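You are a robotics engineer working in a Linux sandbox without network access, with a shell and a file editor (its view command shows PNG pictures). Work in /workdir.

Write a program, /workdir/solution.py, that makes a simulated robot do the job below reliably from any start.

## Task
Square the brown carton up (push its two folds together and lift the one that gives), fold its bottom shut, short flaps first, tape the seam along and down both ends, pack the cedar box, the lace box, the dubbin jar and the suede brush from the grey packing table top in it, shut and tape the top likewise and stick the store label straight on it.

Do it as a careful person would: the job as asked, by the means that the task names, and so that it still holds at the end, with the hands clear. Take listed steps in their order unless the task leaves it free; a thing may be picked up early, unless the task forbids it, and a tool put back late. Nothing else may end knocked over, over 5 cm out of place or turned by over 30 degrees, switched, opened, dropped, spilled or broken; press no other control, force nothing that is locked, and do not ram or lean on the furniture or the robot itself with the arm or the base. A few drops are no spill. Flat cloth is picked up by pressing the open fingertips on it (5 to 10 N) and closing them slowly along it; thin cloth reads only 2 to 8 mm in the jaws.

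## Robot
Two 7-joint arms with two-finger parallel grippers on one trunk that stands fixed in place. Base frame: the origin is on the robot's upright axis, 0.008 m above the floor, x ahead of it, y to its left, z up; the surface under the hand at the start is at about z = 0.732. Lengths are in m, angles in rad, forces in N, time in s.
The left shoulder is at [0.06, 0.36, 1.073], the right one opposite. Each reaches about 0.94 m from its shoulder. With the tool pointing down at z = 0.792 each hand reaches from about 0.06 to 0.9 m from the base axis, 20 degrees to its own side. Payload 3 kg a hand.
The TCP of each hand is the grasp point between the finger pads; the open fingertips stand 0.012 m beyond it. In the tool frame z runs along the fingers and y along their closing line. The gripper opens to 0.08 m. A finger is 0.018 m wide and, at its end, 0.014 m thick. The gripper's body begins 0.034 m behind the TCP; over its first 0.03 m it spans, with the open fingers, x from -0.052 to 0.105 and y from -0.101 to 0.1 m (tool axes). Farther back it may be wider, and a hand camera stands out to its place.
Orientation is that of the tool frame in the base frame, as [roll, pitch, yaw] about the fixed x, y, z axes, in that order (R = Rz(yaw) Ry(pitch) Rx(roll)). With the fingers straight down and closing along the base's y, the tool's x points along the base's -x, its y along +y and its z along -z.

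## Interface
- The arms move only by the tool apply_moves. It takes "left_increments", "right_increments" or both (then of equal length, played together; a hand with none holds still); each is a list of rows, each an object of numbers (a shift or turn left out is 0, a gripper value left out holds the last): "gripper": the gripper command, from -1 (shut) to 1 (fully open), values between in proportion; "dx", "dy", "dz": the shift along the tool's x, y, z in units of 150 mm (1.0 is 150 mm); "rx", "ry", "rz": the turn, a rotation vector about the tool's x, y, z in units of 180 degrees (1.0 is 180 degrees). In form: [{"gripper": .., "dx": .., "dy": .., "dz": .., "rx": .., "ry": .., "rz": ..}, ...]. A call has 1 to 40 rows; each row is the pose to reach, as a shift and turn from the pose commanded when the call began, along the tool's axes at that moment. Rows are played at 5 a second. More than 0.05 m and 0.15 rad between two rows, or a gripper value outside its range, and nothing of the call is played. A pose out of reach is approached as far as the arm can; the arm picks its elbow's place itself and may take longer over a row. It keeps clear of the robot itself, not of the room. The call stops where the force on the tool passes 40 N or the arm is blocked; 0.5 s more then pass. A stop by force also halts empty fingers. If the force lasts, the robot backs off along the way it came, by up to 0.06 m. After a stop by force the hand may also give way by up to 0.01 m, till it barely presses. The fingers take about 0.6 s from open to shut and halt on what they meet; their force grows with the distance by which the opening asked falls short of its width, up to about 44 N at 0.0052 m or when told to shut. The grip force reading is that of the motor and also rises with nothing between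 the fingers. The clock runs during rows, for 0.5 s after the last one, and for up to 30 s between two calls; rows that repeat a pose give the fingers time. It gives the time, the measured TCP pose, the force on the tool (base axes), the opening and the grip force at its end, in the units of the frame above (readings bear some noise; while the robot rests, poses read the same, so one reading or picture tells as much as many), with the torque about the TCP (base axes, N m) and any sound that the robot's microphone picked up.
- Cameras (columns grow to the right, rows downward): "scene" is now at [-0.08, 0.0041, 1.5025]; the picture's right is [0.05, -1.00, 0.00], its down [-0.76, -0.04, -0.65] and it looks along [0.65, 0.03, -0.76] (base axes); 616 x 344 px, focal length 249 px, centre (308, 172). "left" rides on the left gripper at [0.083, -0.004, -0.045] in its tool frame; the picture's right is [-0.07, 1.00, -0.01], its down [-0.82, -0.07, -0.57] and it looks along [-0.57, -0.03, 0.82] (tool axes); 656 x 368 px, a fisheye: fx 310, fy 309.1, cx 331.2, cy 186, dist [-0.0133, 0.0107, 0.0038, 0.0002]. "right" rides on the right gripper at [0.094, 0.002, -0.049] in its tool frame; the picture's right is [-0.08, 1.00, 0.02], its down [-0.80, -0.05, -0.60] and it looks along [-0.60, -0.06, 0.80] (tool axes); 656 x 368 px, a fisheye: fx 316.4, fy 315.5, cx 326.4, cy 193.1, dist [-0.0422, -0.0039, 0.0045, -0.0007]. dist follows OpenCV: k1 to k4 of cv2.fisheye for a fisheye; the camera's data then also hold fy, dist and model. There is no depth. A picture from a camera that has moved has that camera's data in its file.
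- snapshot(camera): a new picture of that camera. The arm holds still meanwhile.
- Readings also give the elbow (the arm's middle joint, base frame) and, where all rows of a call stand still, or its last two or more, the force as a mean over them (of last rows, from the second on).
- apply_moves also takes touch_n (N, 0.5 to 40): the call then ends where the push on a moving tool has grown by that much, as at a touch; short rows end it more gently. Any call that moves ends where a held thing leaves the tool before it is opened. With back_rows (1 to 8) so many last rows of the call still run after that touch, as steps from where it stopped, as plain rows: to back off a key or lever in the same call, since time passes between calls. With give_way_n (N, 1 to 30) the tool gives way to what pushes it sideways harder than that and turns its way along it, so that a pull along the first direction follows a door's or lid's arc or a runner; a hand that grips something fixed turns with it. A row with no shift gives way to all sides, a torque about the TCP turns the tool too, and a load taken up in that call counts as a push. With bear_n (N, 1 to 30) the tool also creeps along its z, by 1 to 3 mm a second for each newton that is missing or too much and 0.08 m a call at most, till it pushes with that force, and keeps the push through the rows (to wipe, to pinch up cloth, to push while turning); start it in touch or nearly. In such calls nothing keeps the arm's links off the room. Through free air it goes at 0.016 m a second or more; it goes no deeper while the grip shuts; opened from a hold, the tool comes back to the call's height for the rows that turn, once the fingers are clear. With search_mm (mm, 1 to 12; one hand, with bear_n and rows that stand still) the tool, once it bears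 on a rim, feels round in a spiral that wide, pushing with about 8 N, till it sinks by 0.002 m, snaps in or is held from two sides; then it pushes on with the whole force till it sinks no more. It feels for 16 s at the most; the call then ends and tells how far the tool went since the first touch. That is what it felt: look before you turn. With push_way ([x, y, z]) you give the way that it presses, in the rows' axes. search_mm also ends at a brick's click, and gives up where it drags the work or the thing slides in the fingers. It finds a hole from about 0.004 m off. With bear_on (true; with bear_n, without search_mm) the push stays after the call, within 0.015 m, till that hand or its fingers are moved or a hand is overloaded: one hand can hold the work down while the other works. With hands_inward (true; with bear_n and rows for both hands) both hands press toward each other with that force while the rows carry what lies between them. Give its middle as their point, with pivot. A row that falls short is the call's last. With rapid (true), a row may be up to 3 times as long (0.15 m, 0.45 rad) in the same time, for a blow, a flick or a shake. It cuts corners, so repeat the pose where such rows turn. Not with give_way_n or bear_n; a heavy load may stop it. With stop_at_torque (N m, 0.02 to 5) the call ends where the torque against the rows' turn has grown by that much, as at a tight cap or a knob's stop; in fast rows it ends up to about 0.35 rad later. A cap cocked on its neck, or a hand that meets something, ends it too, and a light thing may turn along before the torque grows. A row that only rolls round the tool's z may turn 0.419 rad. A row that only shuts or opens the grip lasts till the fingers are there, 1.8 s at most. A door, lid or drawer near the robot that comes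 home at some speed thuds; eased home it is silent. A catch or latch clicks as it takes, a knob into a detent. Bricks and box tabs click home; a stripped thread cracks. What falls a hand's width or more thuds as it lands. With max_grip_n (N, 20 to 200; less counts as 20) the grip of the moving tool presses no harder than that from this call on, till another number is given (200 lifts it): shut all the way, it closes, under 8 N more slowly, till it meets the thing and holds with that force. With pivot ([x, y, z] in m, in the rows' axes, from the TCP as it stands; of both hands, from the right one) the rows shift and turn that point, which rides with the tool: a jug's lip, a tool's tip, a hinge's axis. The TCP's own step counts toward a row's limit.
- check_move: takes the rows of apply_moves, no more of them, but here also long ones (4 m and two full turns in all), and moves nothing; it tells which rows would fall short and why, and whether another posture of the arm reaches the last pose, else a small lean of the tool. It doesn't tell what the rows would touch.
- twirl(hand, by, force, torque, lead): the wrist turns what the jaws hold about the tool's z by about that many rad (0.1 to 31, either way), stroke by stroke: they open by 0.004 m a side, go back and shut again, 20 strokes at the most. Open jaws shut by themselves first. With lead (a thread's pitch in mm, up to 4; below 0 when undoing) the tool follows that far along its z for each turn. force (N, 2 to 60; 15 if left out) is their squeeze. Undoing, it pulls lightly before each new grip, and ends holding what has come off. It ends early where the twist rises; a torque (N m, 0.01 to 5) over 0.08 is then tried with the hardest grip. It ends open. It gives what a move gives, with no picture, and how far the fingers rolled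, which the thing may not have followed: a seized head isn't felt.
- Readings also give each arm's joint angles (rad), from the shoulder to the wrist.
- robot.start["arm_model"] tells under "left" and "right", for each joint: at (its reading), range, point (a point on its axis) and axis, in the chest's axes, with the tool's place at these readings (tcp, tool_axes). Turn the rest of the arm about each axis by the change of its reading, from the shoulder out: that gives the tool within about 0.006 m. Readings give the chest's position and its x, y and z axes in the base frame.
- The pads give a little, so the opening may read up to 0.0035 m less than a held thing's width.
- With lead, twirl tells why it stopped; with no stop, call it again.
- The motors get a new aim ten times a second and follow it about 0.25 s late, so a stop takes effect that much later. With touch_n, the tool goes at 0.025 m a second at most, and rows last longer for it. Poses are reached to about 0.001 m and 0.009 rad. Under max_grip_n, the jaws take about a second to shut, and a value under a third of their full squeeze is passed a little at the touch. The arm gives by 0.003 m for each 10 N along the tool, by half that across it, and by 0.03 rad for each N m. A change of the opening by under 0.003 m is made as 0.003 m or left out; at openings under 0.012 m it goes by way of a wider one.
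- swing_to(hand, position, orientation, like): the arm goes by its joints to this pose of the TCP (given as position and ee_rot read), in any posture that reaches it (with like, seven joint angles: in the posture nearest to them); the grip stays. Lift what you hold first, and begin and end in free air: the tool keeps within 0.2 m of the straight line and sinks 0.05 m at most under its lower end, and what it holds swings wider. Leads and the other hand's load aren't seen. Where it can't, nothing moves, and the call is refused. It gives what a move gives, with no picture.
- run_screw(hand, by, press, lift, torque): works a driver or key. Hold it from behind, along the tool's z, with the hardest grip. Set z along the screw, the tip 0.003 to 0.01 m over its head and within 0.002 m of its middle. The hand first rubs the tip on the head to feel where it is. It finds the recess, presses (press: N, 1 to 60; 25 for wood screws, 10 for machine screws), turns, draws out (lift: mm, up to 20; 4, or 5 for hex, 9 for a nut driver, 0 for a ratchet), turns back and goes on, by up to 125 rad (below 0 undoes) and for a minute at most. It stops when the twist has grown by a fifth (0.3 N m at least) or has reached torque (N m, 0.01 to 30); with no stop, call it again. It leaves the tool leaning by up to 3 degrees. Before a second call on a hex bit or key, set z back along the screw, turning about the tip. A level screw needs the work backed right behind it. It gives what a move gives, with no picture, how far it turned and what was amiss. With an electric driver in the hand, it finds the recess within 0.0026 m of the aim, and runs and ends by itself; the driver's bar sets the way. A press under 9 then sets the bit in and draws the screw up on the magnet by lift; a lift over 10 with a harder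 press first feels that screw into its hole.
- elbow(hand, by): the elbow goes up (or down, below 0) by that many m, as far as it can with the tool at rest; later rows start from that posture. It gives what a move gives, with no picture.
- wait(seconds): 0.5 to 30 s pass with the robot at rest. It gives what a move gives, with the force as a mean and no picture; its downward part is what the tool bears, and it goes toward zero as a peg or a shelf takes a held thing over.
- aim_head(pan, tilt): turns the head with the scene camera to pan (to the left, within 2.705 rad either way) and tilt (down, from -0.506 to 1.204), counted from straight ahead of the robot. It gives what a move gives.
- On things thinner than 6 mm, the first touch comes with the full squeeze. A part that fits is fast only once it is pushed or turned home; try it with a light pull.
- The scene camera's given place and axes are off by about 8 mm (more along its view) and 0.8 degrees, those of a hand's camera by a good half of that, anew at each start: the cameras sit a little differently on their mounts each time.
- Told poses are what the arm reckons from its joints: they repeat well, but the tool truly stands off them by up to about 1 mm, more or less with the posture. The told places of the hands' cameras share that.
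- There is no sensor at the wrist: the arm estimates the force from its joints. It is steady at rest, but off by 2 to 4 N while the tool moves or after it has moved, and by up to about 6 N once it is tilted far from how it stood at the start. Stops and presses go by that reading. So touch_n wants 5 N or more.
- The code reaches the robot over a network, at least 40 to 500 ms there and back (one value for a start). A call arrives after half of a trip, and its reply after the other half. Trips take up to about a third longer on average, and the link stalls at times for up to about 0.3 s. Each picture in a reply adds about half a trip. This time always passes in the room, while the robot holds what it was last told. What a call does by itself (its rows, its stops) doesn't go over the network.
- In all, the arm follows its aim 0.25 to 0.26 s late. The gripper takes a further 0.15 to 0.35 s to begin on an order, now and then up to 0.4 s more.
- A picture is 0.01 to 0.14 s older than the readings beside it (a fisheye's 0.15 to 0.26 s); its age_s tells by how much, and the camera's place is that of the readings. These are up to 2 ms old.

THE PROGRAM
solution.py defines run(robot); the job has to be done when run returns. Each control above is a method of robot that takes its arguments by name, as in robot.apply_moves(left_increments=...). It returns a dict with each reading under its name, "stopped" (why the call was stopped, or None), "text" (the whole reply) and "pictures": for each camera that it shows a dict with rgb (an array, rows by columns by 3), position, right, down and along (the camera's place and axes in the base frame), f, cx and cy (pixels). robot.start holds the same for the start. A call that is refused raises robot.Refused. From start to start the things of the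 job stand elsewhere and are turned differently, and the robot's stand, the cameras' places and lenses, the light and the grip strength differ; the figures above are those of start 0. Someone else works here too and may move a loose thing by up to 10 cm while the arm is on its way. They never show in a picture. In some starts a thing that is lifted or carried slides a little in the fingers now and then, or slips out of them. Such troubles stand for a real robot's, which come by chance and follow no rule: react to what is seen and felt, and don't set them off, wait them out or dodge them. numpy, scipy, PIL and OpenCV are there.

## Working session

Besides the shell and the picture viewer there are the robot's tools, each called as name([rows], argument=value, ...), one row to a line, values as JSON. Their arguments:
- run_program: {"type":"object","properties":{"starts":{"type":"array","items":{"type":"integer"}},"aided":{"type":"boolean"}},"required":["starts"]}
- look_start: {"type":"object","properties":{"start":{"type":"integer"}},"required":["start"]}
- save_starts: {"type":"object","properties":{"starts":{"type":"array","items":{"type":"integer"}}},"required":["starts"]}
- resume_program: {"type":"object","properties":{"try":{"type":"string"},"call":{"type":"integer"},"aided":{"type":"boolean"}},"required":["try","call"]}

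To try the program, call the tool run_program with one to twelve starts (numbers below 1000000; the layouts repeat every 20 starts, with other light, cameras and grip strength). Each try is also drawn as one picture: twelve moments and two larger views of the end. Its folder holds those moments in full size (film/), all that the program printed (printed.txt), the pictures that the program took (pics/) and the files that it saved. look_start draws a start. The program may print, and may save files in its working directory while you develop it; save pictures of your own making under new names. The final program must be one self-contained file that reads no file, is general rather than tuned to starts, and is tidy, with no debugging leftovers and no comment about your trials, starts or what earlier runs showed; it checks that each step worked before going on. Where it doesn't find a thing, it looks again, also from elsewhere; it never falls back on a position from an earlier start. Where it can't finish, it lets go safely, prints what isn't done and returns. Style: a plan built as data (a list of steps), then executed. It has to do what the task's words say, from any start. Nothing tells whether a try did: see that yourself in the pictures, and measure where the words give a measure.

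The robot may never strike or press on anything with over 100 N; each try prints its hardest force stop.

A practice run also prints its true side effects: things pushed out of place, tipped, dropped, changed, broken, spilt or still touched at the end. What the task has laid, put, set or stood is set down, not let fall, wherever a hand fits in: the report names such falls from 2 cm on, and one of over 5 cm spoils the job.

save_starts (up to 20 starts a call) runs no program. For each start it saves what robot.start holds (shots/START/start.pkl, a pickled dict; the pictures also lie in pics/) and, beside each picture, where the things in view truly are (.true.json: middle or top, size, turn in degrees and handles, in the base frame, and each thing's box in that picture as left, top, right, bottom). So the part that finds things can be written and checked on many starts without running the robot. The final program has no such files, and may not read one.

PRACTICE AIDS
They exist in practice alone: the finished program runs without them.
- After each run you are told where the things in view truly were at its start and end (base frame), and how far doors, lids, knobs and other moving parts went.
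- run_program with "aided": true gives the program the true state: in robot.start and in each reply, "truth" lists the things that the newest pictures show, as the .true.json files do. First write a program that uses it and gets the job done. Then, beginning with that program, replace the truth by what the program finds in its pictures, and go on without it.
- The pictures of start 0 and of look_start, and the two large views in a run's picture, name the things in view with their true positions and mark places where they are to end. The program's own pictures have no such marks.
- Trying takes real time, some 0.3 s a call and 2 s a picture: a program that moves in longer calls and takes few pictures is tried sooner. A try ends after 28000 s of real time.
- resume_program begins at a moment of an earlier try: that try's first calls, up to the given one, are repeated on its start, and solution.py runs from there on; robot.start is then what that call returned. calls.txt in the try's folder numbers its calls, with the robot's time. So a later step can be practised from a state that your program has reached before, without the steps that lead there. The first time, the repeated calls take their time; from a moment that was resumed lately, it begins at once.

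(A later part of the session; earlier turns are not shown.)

run_program(starts=[104], aided=true)

```text
start 104: the program ran to its end; ended at 38 s after 23 calls; force stops 0; side effects: kit laces is still touched; picture: runs/069_start104/film.png
truly, at the start (base frame, m): brown carton middle [0.541, 0.052, 0.745], turned -94.0 degrees; cedar box middle [0.622, 0.439, 0.762], turned -30.0 degrees; brown carton inside top [0.496, 0.055, 0.822], turned -94.0 degrees; lace box middle [0.639, 0.25, 0.757], turned 108.0 degrees; dubbin jar middle [0.483, 0.305, 0.766], turned 76.0 degrees; suede brush middle [0.473, 0.403, 0.76], turned 45.0 degrees; store label middle [0.486, -0.475, 0.819], turned -104.0 degrees; brown carton back wall middle [0.529, -0.098, 0.755], turned to 178.0 degrees (shut 90.0, open 0.0); brown carton back top flap middle [0.618, -0.105, 0.755], turned to 0.0 degrees (shut 90.0, open 0.0); brown carton back bottom flap middle [0.441, -0.091, 0.755], turned to 0.0 degrees (shut 90.0, open 0.0); red tape gun middle [0.549, -0.292, 0.773], turned 2.0 degrees; brown carton front top flap middle [0.629, 0.045, 0.745], turned to 0.0 degrees (shut 90.0, open 0.0); brown carton left wall middle [0.544, 0.087, 0.752], turned to 2.0 degrees (shut 90.0, open 0.0); brown carton front bottom flap middle [0.452, 0.059, 0.745], turned to 0.0 degrees (shut 90.0, open 0.0); brown carton left top flap middle [0.628, 0.08, 0.752], turned to 0.0 degrees (shut 90.0, open 0.0); brown carton left bottom flap middle [0.459, 0.093, 0.752], turned to 0.0 degrees (shut 90.0, open 0.0)
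truly, at the end (base frame, m): brown carton middle [0.541, 0.051, 0.745], turned -94.0 degrees; cedar box middle [0.622, 0.439, 0.762], turned -30.0 degrees; brown carton inside top [0.497, 0.055, 0.822], turned -94.0 degrees; lace box middle [0.583, 0.231, 0.757], turned 107.0 degrees; dubbin jar middle [0.483, 0.305, 0.766], turned 76.0 degrees; suede brush middle [0.473, 0.403, 0.76], turned 45.0 degrees; store label middle [0.486, -0.475, 0.819], turned -104.0 degrees; brown carton left top flap middle [0.629, 0.08, 0.752], turned to 0.0 degrees (shut 90.0, open 0.0); brown carton left wall middle [0.544, 0.086, 0.752], turned to 2.0 degrees (shut 90.0, open 0.0); brown carton front top flap middle [0.63, 0.045, 0.745], turned to 0.0 degrees (shut 90.0, open 0.0); brown carton left bottom flap middle [0.459, 0.093, 0.752], turned to 0.0 degrees (shut 90.0, open 0.0); brown carton front bottom flap middle [0.453, 0.058, 0.745], turned to 0.0 degrees (shut 90.0, open 0.0); brown carton back top flap middle [0.618, -0.105, 0.755], turned to 0.0 degrees (shut 90.0, open 0.0); brown carton back wall middle [0.53, -0.098, 0.755], turned to 178.0 degrees (shut 90.0, open 0.0); store box middle [0.997, 0.373, 0.812], turned -92.0 degrees; store box lid middle [0.997, 0.373, 0.87], turned -92.0 degrees
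truly, parts that move: brown carton back wall turns from 90 (shut) to 0 (open) degrees: 178 at the start, 178 to 178 on the way, 178 at the end; brown carton back top flap turns from 90 (shut) to 0 (open) degrees: 0 at the start, 0 to 0 on the way, 0 at the end; brown carton back bottom flap turns from 90 (shut) to 0 (open) degrees: 0 at the start, 0 to 0 on the way, 0 at the end; brown carton front top flap turns from 90 (shut) to 0 (open) degrees: 0 at the start, 0 to 0 on the way, 0 at the end; brown carton left wall turns from 90 (shut) to 0 (open) degrees: 2 at the start, 2 to 2 on the way, 2 at the end; brown carton front bottom flap turns from 90 (shut) to 0 (open) degrees: 0 at the start, 0 to 0 on the way, 0 at the end; brown carton left top flap turns from 90 (shut) to 0 (open) degrees: 0 at the start, 0 to 0 on the way, 0 at the end; brown carton left bottom flap turns from 90 (shut) to 0 (open) degrees: 0 at the start, 0 to 0 on the way, 0 at the end
step 1 make room on the table FAIL Trouble('the fingers do not get round the lace box') [1587, 1225, 1206, 1145]
```

```bash
cd /workdir && wc -l src/* && cat build.py && cat dev/ov.py
```

```text
   54 src/00_head.py
  177 src/10_geom.py
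  141 src/20_arms.py
  146 src/30_poses.py
  197 src/40_camera.py
  125 src/45_shapes.py
  180 src/50_layout.py
  127 src/55_bench.py
  351 src/60_steps.py
   28 src/70_plan.py
 1526 total
"""build.py [run first] [last] : dev build (optionally resuming at step `first` of a run);  build.py final"""
import sys, glob, re, pickle, base64
src = ''.join(open(f).read() for f in sorted(glob.glob('/workdir/src/*.py'))); a = sys.argv[1:]
if a == ['final']:
    src = ''.join(l for l in src.splitlines(True) if '# DEV' not in l)
else:
    calls, state, first = 0, None, 0
    if a and not a[0].isdigit():
        first = int(a[1]); calls, st = pickle.load(open(glob.glob(f'/workdir/runs/{a[0]}/states.pkl')[0], 'rb'))[first]; state = base64.b64encode(pickle.dumps(st)).decode(); print('resume', a[0], 'call', calls); a = a[2:]
    names = re.findall(r'^def (\w+)', open('/workdir/src/60_steps.py').read(), re.M)
    src += f'\nCALLS0, STATE, FIRST, LAST, STEPNAMES = {calls}, {state!r}, {first}, {int(a[0]) if a else 99}, {names}\n' + open('/workdir/dev/ov.py').read()
compile(src, 's', 'exec'); open('/workdir/solution.py', 'w').write(src)


# ---- dev overlay
import pickle, base64, traceback, time
np.set_printoptions(precision=3, suppress=True, linewidth=200)
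REC, TRUE, STATES, LOG = [], {}, {}, []
def truth(o):
    t = o.get('truth', [])
    if isinstance(t, dict): t = t.get('things', t)
    return {x['name']: x for x in t}
def log(*a): LOG.append(' '.join(map(str, a)))
class Dev: calls = CALLS0; step = -1
_call, _look, _fit, _find = Arms.call, Bench.look, Bench.fit_carton, Bench.find
def call(self, control, **kw):
    o = _call(self, control, **kw); Dev.calls += 1
    if control != 'snapshot':
        fr = [f for f in traceback.extract_stack() if f.name in STEPNAMES]
        log(f"  #{Dev.calls} t{o['time_s']:.0f} L{fr[-1].lineno if fr else 0}", *[f"{h[0]}{'*' if h + '_increments' in kw else ''} {self.pose(h).p} F{self.force(h).round().astype(int)} w{self.width(h) * 1000:.1f}" for h in HANDS], (o['stopped'] or '')[:150], *[l[:160] for l in o['text'].split('\n') if 'heard' in l or 'out of reach' in l])
    return o
def look(self, *names):
    V = []
    for c in names or self.cameras:
        V += _look(self, c); o = self.arms.readings; p = dict(o['pictures'][c]); p['rgb'] = cv2.imencode('.png', np.ascontiguousarray(p['rgb']))[1]; t = truth(o)
        REC.append(dict(tag=Dev.step, call=Dev.calls, cam=c, pic=p, tool=V[-1].tool and tuple(V[-1].tool), truth=t)); TRUE.update({k: {**v, 'call': Dev.calls} for k, v in t.items()})
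    return V
def true_carton():
    d = {k[13:]: v for k, v in TRUE.items() if k.startswith('brown carton') and v['call'] > Dev.calls - 3}; s = ''
    for a, b in (('left wall', 'right wall'), ('', 'back wall')):
        if a in d and b in d: s = f"{(np.array(d[a]['centre']) + d[b]['centre']) / 2}"
    if '' in d: s += f" front {d['']['centre']} yaw {d['']['yaw']} tilt {d['']['tilt']}"
    return s + ' ' + ' '.join(f"{''.join(w[0] for w in k.split())}={v['now']:.0f}" for k, v in sorted(d.items()) if abs(v.get('now', 0)) > 1.5)
def fit_carton(self, *a):
    try: return _fit(self, *a)
    finally: log(f'CARTON seen {self.fit.values[:2]} {self.fit.values[2:].round(1)} agr {self.fit.agreement:.2f} | true', true_carton())
def find_(self, name, views, near=None):
    p = _find(self, name, views, near); t = TRUE.get({'tape gun': 'red tape gun', 'label': 'store label'}.get(name, name))
    log('FIND', name, *(['none'] if p is None else [p.values[[0, 1, 3]], np.round(p.info, 2), t and ((p.origin - t['centre'])[:2] * 1000).round()])); return p
Arms.call, Bench.look, Bench.fit_carton, Bench.find = call, look, fit_carton, find_
def enc(x):
    if isinstance(x, Place): return ('P', x.values.tolist())
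    if isinstance(x, Camera): return ('K', {k: enc(v) for k, v in vars(x).items()})
    if isinstance(x, Carton): return ('C', [enc(v) for v in x])
    if isinstance(x, dict): return ('D', {k: enc(v) for k, v in x.items()})
    if isinstance(x, np.ndarray): return ('A', x.tolist())
    return ('V', x)
def dec(x):
    k, v = x
    if k == 'K': c = Camera((0, 0)); vars(c).update({a: dec(b) for a, b in v.items()}); return c
    return {'P': lambda: Place(v[:3], v[3]), 'C': lambda: Carton(*map(dec, v)), 'D': lambda: {a: dec(b) for a, b in v.items()}, 'A': lambda: np.array(v), 'V': lambda: v}[k]()
_init, _run = Bench.__init__, run
def init(self, robot):
    _init(self, robot); Dev.bench = self
    if STATE: vars(self).update(dec(pickle.loads(base64.b64decode(STATE))))
Bench.__init__ = init
def snapshot_state(bench): return (Dev.calls, enc({k: v for k, v in vars(bench).items() if k not in ('arms', 'fit', 'views')}))
def wrapped(i, step):
    def do(bench, *a):
        Dev.step = i; STATES.setdefault(i, snapshot_state(bench)); log(f'STEP {i} {step.what} @{Dev.calls}')
        try: r = step.do(bench, *a)
        except Exception as x: log('FAIL', repr(x)[:200], [f.lineno for f in traceback.extract_tb(x.__traceback__)]); print('step', i, step.what, LOG[-1]); raise
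        STATES[i + 1] = snapshot_state(bench); return r
    return step._replace(do=do)
PLAN = [wrapped(i, s) for i, s in enumerate(PLAN)][FIRST:LAST]
def run(robot):
    try: _run(robot)
    except Exception as x:
        if not isinstance(x, Trouble): print(traceback.format_exc()[-700:])
        Dev.bench.look()
    finally:
        STATES['end'] = snapshot_state(Dev.bench)
        pickle.dump(REC, open('rec.pkl', 'wb')); pickle.dump(STATES, open('states.pkl', 'wb')); open('log.txt', 'w').write('\n'.join(LOG) + '\n')
```

```bash
cd /workdir && cat src/00_head.py src/10_geom.py src/20_arms.py
```

```text
"""Make up the brown carton, pack it, tape it and label it.

The job is the list PLAN at the end of this file; run() carries it out step by step.
Lengths are in metres and angles in degrees, unless a name says otherwise.
"""
import functools
import itertools
import re
from collections import namedtuple

import cv2
import numpy as np
from scipy import ndimage
from scipy.spatial import ConvexHull, cKDTree
from scipy.spatial.transform import Rotation

X, Y, Z = np.eye(3)
HANDS = ('left', 'right')
SIDE = {'left': 1, 'right': -1}

# The carton: its creases, its flaps and its board.
LONG, SHORT, WALL, FLAP, BOARD = 0.22, 0.15, 0.101, 0.076, 0.0035
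FLAT_LENGTH, TUBE_LENGTH, FLAT_THICKNESS = LONG + SHORT, WALL + 2 * FLAP, 0.012
RIM_ON_FLAPS, RIM_UPRIGHT = 0.176, 0.1025      # height of the upper long flaps' creases

# The goods: their size; how far from the middle, how deep and at what lean they are gripped;
# and the roll, tilt and place (e, s, up) of the hand that sets them down in the carton.
Good = namedtuple('Good', 'size grip stow')
GOODS = {'suede brush': Good((0.11, 0.036, 0.032), (0.02, 0.004, 17), (-33, 25, 0.0, 0.017, 0.053)),
         'cedar box': Good((0.1, 0.05, 0.036), (0.015, 0.004, 12), (0, 20, 0.004, 0.013, 0.05)),
         'lace box': Good((0.095, 0.04, 0.026), (0.008, 0.004, 15), (-33, 15, 0.0, 0.008, 0.072)),
         'dubbin jar': Good((0.052, 0.052, 0.044), (0.0, 0.008, 8), (0, 8, 0.003, 0.002, 0.083))}

# The tape gun, in its own frame: x toward the nose, z along the roll's axle.
GUN_WIDTH, ROLLER_RADIUS = 0.058, 0.0125
GUN_GRIP, GUN_ROLLER = np.array([-0.048, -0.017, 0.033]), np.array([0.141, -0.05, GUN_WIDTH / 2])

LABEL_LENGTH, LABEL_WIDTH, FEEDER_HEIGHT = 0.09, 0.06, 0.075
FIXTURES = ('blue store box', 'green store box', 'leaflet', 'tape gun', 'label')
TABLE_WIDTH, TABLE_HEIGHT = 1.2, 0.74      # the height is a first guess, till it is measured


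class Trouble(Exception):
    """A step did not go as it should."""


class Blocked(Trouble):
    """A move was stopped or fell short."""


class Slipped(Trouble):
    """What the hand held is no longer in it."""


# ---------------------------------------------------------------- geometry

def sin(degrees):
    return np.sin(np.radians(degrees))


def cos(degrees):
    return np.cos(np.radians(degrees))


def ramp(x, low, high):
    return np.clip((x - low) / (high - low), 0, 1)


def unit(v):
    v = np.asarray(v, float)
    return v / np.maximum(np.linalg.norm(v, axis=-1, keepdims=True), 1e-12)


def heading(v):
    return float(np.degrees(np.arctan2(v[1], v[0])))


def wrap(angle, period=360):
    return (angle + period / 2) % period - period / 2


def rot(axis, degrees):
    return Rotation.from_rotvec(unit(axis) * np.radians(degrees)).as_matrix()


def pointing(fingers, camera):
    """Tool orientation with the fingers along one direction and the camera toward another."""
    z = unit(fingers)
    x = unit(camera - np.dot(camera, z) * z)
    return np.column_stack([x, np.cross(z, x), z])


def leaning(toward, degrees, camera):
    """Tool orientation with the fingers down and tipped toward a level direction."""
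    return pointing(toward * sin(degrees) - Z * cos(degrees), camera)


def upright(camera_heading):
    return pointing(-Z, rot(Z, camera_heading) @ X)


class Pose(namedtuple('Pose', 'p R width', defaults=[None])):
    """Place and orientation of a tool, and the opening of its jaws (None leaves them be)."""

    def moved(self, shift):
        return self._replace(p=self.p + shift)

    def world(self, points):
        return self.p + np.asarray(points) @ self.R.T

    def jaws(self, width):
        return self._replace(width=width)


class Place:
    """A level frame on the table: e runs along a thing, s to the left of that."""

    def __init__(self, origin, yaw):
        self.origin, self.yaw = np.array(origin, float), float(yaw)
        self.e = np.array([cos(yaw), sin(yaw), 0.0])
        self.s = np.array([-sin(yaw), cos(yaw), 0.0])
        self.axes = np.array([self.e, self.s, Z])
        self.values = np.array([*self.origin, self.yaw])

    def __call__(self, e=0.0, s=0.0, z=0.0):
        return self.origin + e * self.e + s * self.s + z * Z

    def world(self, points):
        return self.origin + np.asarray(points) @ self.axes

    def put(self, solids):
        return [self.world(solid) for solid in solids]

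    def local(self, points):
        return (np.asarray(points) - self.origin) @ self.axes.T

    def shifted(self, e=0.0, s=0.0, z=0.0, turn=0.0):
        return Place(self(e, s, z), self.yaw + turn)

    def toward(self, other, share, turn_share=None):
        turn = wrap(other.yaw - self.yaw) * (share if turn_share is None else turn_share)
        return Place(self.origin + share * (other.origin - self.origin), self.yaw + turn)

    def distance(self, other):
        return float(np.linalg.norm((self.origin - other.origin)[:2]))


ORIGIN = Place((0, 0, 0), 0)


def lattice(e, s, z=0.0):
    return np.stack(np.broadcast_arrays(np.reshape(e, (-1, 1)), np.reshape(s, (1, -1)), z), -1).astype(float)


def patch(length, width, z, e=0.0, s=0.0, count=(5, 3)):
    return lattice(e + length * np.linspace(-0.5, 0.5, count[0]), s + width * np.linspace(-0.5, 0.5, count[1]), z).reshape(-1, 3)


def border(length, width, z, count=(8, 5)):
    return np.vstack([patch(length, width, z, count=(count[0], 2)), patch(length, 0.6 * width, z, count=(2, count[1] - 2))])


def ring(radius, z, e=0.0, s=0.0, count=16):
    angles = np.arange(count) * 360 / count
    return np.column_stack([e + radius * cos(angles), s + radius * sin(angles), np.full(count, z)])


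def prism(base, rise):
    """A convex solid, as its two end faces."""
    return np.array([base, np.add(base, rise)], float)


def block(length, width, top, e=0.0, s=0.0, foot=0.0):
    return prism(patch(length, width, foot, e, s, (2, 2))[[0, 1, 3, 2]], (top - foot) * Z)


def drum(radius, top, e=0.0, s=0.0, foot=0.0):
    return prism(ring(radius, foot, e, s), (top - foot) * Z)


def corners_of(solids):
    return np.vstack([solid.reshape(-1, 3) for solid in solids])


@functools.lru_cache(1000)
def hull(coordinates):
    planes = np.unique(ConvexHull(np.reshape(coordinates, (-1, 3))).equations.round(7), axis=0)
    return planes[:, :3], planes[:, 3]


def planes_of(solid):
    return hull(tuple(solid.flat))


def edge_samples(solids, spacing):
    """Points along the solids' edges, each as two corner numbers and the share of the way between them."""
    pairs, first = [], 0
    for solid in solids:
        n = solid.shape[1]
        for k in range(n):
            pairs += [(first + a, first + b) for a, b in ((k, (k + 1) % n), (n + k, n + (k + 1) % n), (k, n + k))]
        first += 2 * n
    corners = corners_of(solids)
    counts = [int(round(np.linalg.norm(corners[a] - corners[b]) / spacing)) for a, b in pairs]
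    ends = np.repeat(pairs, counts, axis=0)
    return ends[:, 0], ends[:, 1], np.concatenate([(np.arange(n) + 0.5) / max(n, 1) for n in counts])[:, None]


def wireframe(solids):
    corners, (a, b, share) = corners_of(solids), edge_samples(solids, 0.025)
    return np.vstack([corners, corners[a] + share * (corners[b] - corners[a])])


def first_hit(solids, eye, points):
    """How far along the way from the eye to each point the solids are met (1: at the point, inf: never)."""
    first = np.full(points.shape[:-1], np.inf)
    for normals, offsets in map(planes_of, solids):
        along = (points - eye) @ normals.T + 1e-12
        cut = -(normals @ eye + offsets) / along
        enters, leaves = np.where(along < 0, cut, 0).max(-1), np.where(along > 0, cut, np.inf).min(-1)
        first = np.where(enters < leaves, np.minimum(first, enters), first)
    return first


def clearance(points, solids):
    """The least gap between each set of points and the solids. Heights are better known, so they count threefold."""
    scale = np.array([1, 1, 3])
    return np.min([(points @ (normals * scale).T + offsets).max(-1).min(-1)
                   for normals, offsets in (planes_of(solid * scale) for solid in solids)], axis=0)


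# ---------------------------------------------------------------- the arms

ROW_LIMIT, JAW_LIMIT = 40, 0.08
WRIST_STOP = {'left': -40, 'right': 55}     # camera heading that a wrist cannot turn through


def tip_and_twist(hand, R):
    """An orientation as the tipping of the fingers and the twist about them (rad)."""
    z = R[:, 2]
    tipping = unit(np.cross(-Z, z)) * np.arccos(np.clip(-z[2], -1, 1))
    twist = heading(Rotation.from_rotvec(-tipping).apply(R[:, 0]))
    twist = (twist - WRIST_STOP[hand]) % 360 + WRIST_STOP[hand]
    return np.array([tipping[0], tipping[1], np.radians(twist)])


def orientation(angles):
    return Rotation.from_rotvec([angles[0], angles[1], 0]).as_matrix() @ upright(np.degrees(angles[2]))


def angle_between(A, B):
    return Rotation.from_matrix(A.T @ B).magnitude()


class Arms:
    """Moves the hands along poses given in the base frame."""

    def __init__(self, robot):
        self.robot = robot
        self.readings = dict(robot.start)
        self.aim = {hand: self.pose(hand) for hand in HANDS}      # what each hand was last told
        self.holds = dict.fromkeys(HANDS)                         # least width of what it holds

    def pose(self, hand):
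        R = Rotation.from_euler('xyz', self.readings[hand + '_ee_rot']).as_matrix()
        return Pose(np.array(self.readings[hand + '_position'], float), R)

    def width(self, hand):
        return float(self.readings[hand + '_gripper_width'])

    def force(self, hand):
        return np.array(self.readings[hand + '_ft_force'], float)

    def call(self, control, **arguments):
        reply = getattr(self.robot, control)(**arguments)
        self.readings.update(reply)
        return reply

    def rows(self, paths, step, turn):
        """Paths cut into rows of at most that step (m) and turn (rad), in time with each other."""
        rows = {hand: [] for hand in paths}
        last = {hand: np.r_[self.aim[hand].p, tip_and_twist(hand, self.aim[hand].R)] for hand in paths}
        for poses in zip(*paths.values()):
            goal = {hand: np.r_[pose.p, tip_and_twist(hand, pose.R)] for hand, pose in zip(paths, poses)}
            gaps = [goal[hand] - last[hand] for hand in paths]
            count = max(max(np.linalg.norm(d[:3]) / step, (np.hypot(*d[3:5]) + abs(d[5])) / turn) for d in gaps)
            count = max(1, int(np.ceil(count - 1e-6)))
            for hand, pose in zip(paths, poses):
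                for v in np.linspace(last[hand], goal[hand], count + 1)[1:]:
                    rows[hand].append(Pose(v[:3], orientation(v[3:]), pose.width))
            last = goal
        return rows

    def increments(self, rows):
        arguments = {}
        for hand, poses in rows.items():
            start, coded = self.aim[hand], []
            for pose in poses:
                shift = start.R.T @ (pose.p - start.p) / 0.15
                turn = Rotation.from_matrix(start.R.T @ pose.R).as_rotvec() / np.pi
                row = dict(zip(('dx', 'dy', 'dz', 'rx', 'ry', 'rz'), map(float, [*shift, *turn])))
                if pose.width is not None:
                    row['gripper'] = float(np.clip(2 * pose.width / JAW_LIMIT - 1, -1, 1))
                coded.append(row)
            arguments[hand + '_increments'] = coded
        return arguments

    def go(self, paths, step=0.04, turn=0.14, hold=0, **options):
        """Play {hand: poses}. Returns whether a touch that was asked for ended the move."""
        rows = {hand: poses + poses[-1:] * hold for hand, poses in self.rows(paths, step, turn).items()}
        alarms = 0
        while any(rows.values()):
            count = min(len(list(itertools.takewhile(lambda pose: angle_between(self.aim[hand].R, pose.R) < 2.9,
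                                                     poses[:ROW_LIMIT]))) for hand, poses in rows.items())
            reply = self.call('apply_moves', **self.increments({h: r[:count] for h, r in rows.items()}), **options)
            reason = reply['stopped'] or ('out of reach' if 'out of reach' in reply['text'] else None)
            for hand, poses in rows.items():
                self.aim[hand] = self.pose(hand) if reason else poses[count - 1].jaws(None)
            for hand in rows:
                self.check_hold(hand)
            if reason and 'left the tool' in reason and alarms < 3:
                alarms += 1
                row = re.search(r'row (\d+)', reason)
                count = int(row.group(1)) - 1 if row else count
            elif reason and 'touch_n' in options and 'out of reach' not in reason:
                return True
            elif reason:
                raise Blocked(reason)
            rows = {hand: poses[count:] for hand, poses in rows.items()}
        return False

    def move(self, hand, *poses, **options):
        return self.go({hand: poses}, **options)

    def both(self, *pairs, **options):
        """Play (left pose, right pose) pairs."""
        return self.go(dict(zip(HANDS, zip(*pairs))), **options)

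    def shift(self, hand, by, width=None, **options):
        return self.move(hand, self.aim[hand].moved(by).jaws(width), **options)

    def can_reach(self, hand, *poses):
        rows = self.rows({hand: poses}, step=1.0, turn=0.8)
        return 'short' not in self.robot.check_move(**self.increments(rows))['text']

    def settle(self, *hands):
        """In free air a hand is where it was told to be."""
        for hand in hands:
            self.aim[hand] = self.pose(hand)

    def grip(self, hand, least, force=200):
        """Shut on a thing that is at least that wide."""
        self.shift(hand, 0, width=0, hold=4, max_grip_n=force)
        self.holds[hand] = least
        self.check_hold(hand)

    def check_hold(self, hand):
        if self.holds[hand] is not None and self.width(hand) < self.holds[hand]:
            self.holds[hand] = None
            raise Slipped(f'the {hand} hand is empty')

    def release(self, hand, *widths):
        self.holds[hand] = None
        self.move(hand, *[self.aim[hand].jaws(width) for width in widths], hold=2, max_grip_n=200)

    def bear(self, hand, newtons):
        """Press down with that force, and go on pressing while the other hand works."""
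        aim = self.aim[hand]
        self.move(hand, aim, hold=5, bear_n=newtons, bear_on=True, push_way=[float(v) for v in aim.R.T @ -Z])
        self.aim[hand] = Pose(self.pose(hand).p - 0.0003 * newtons * Z, aim.R)
```

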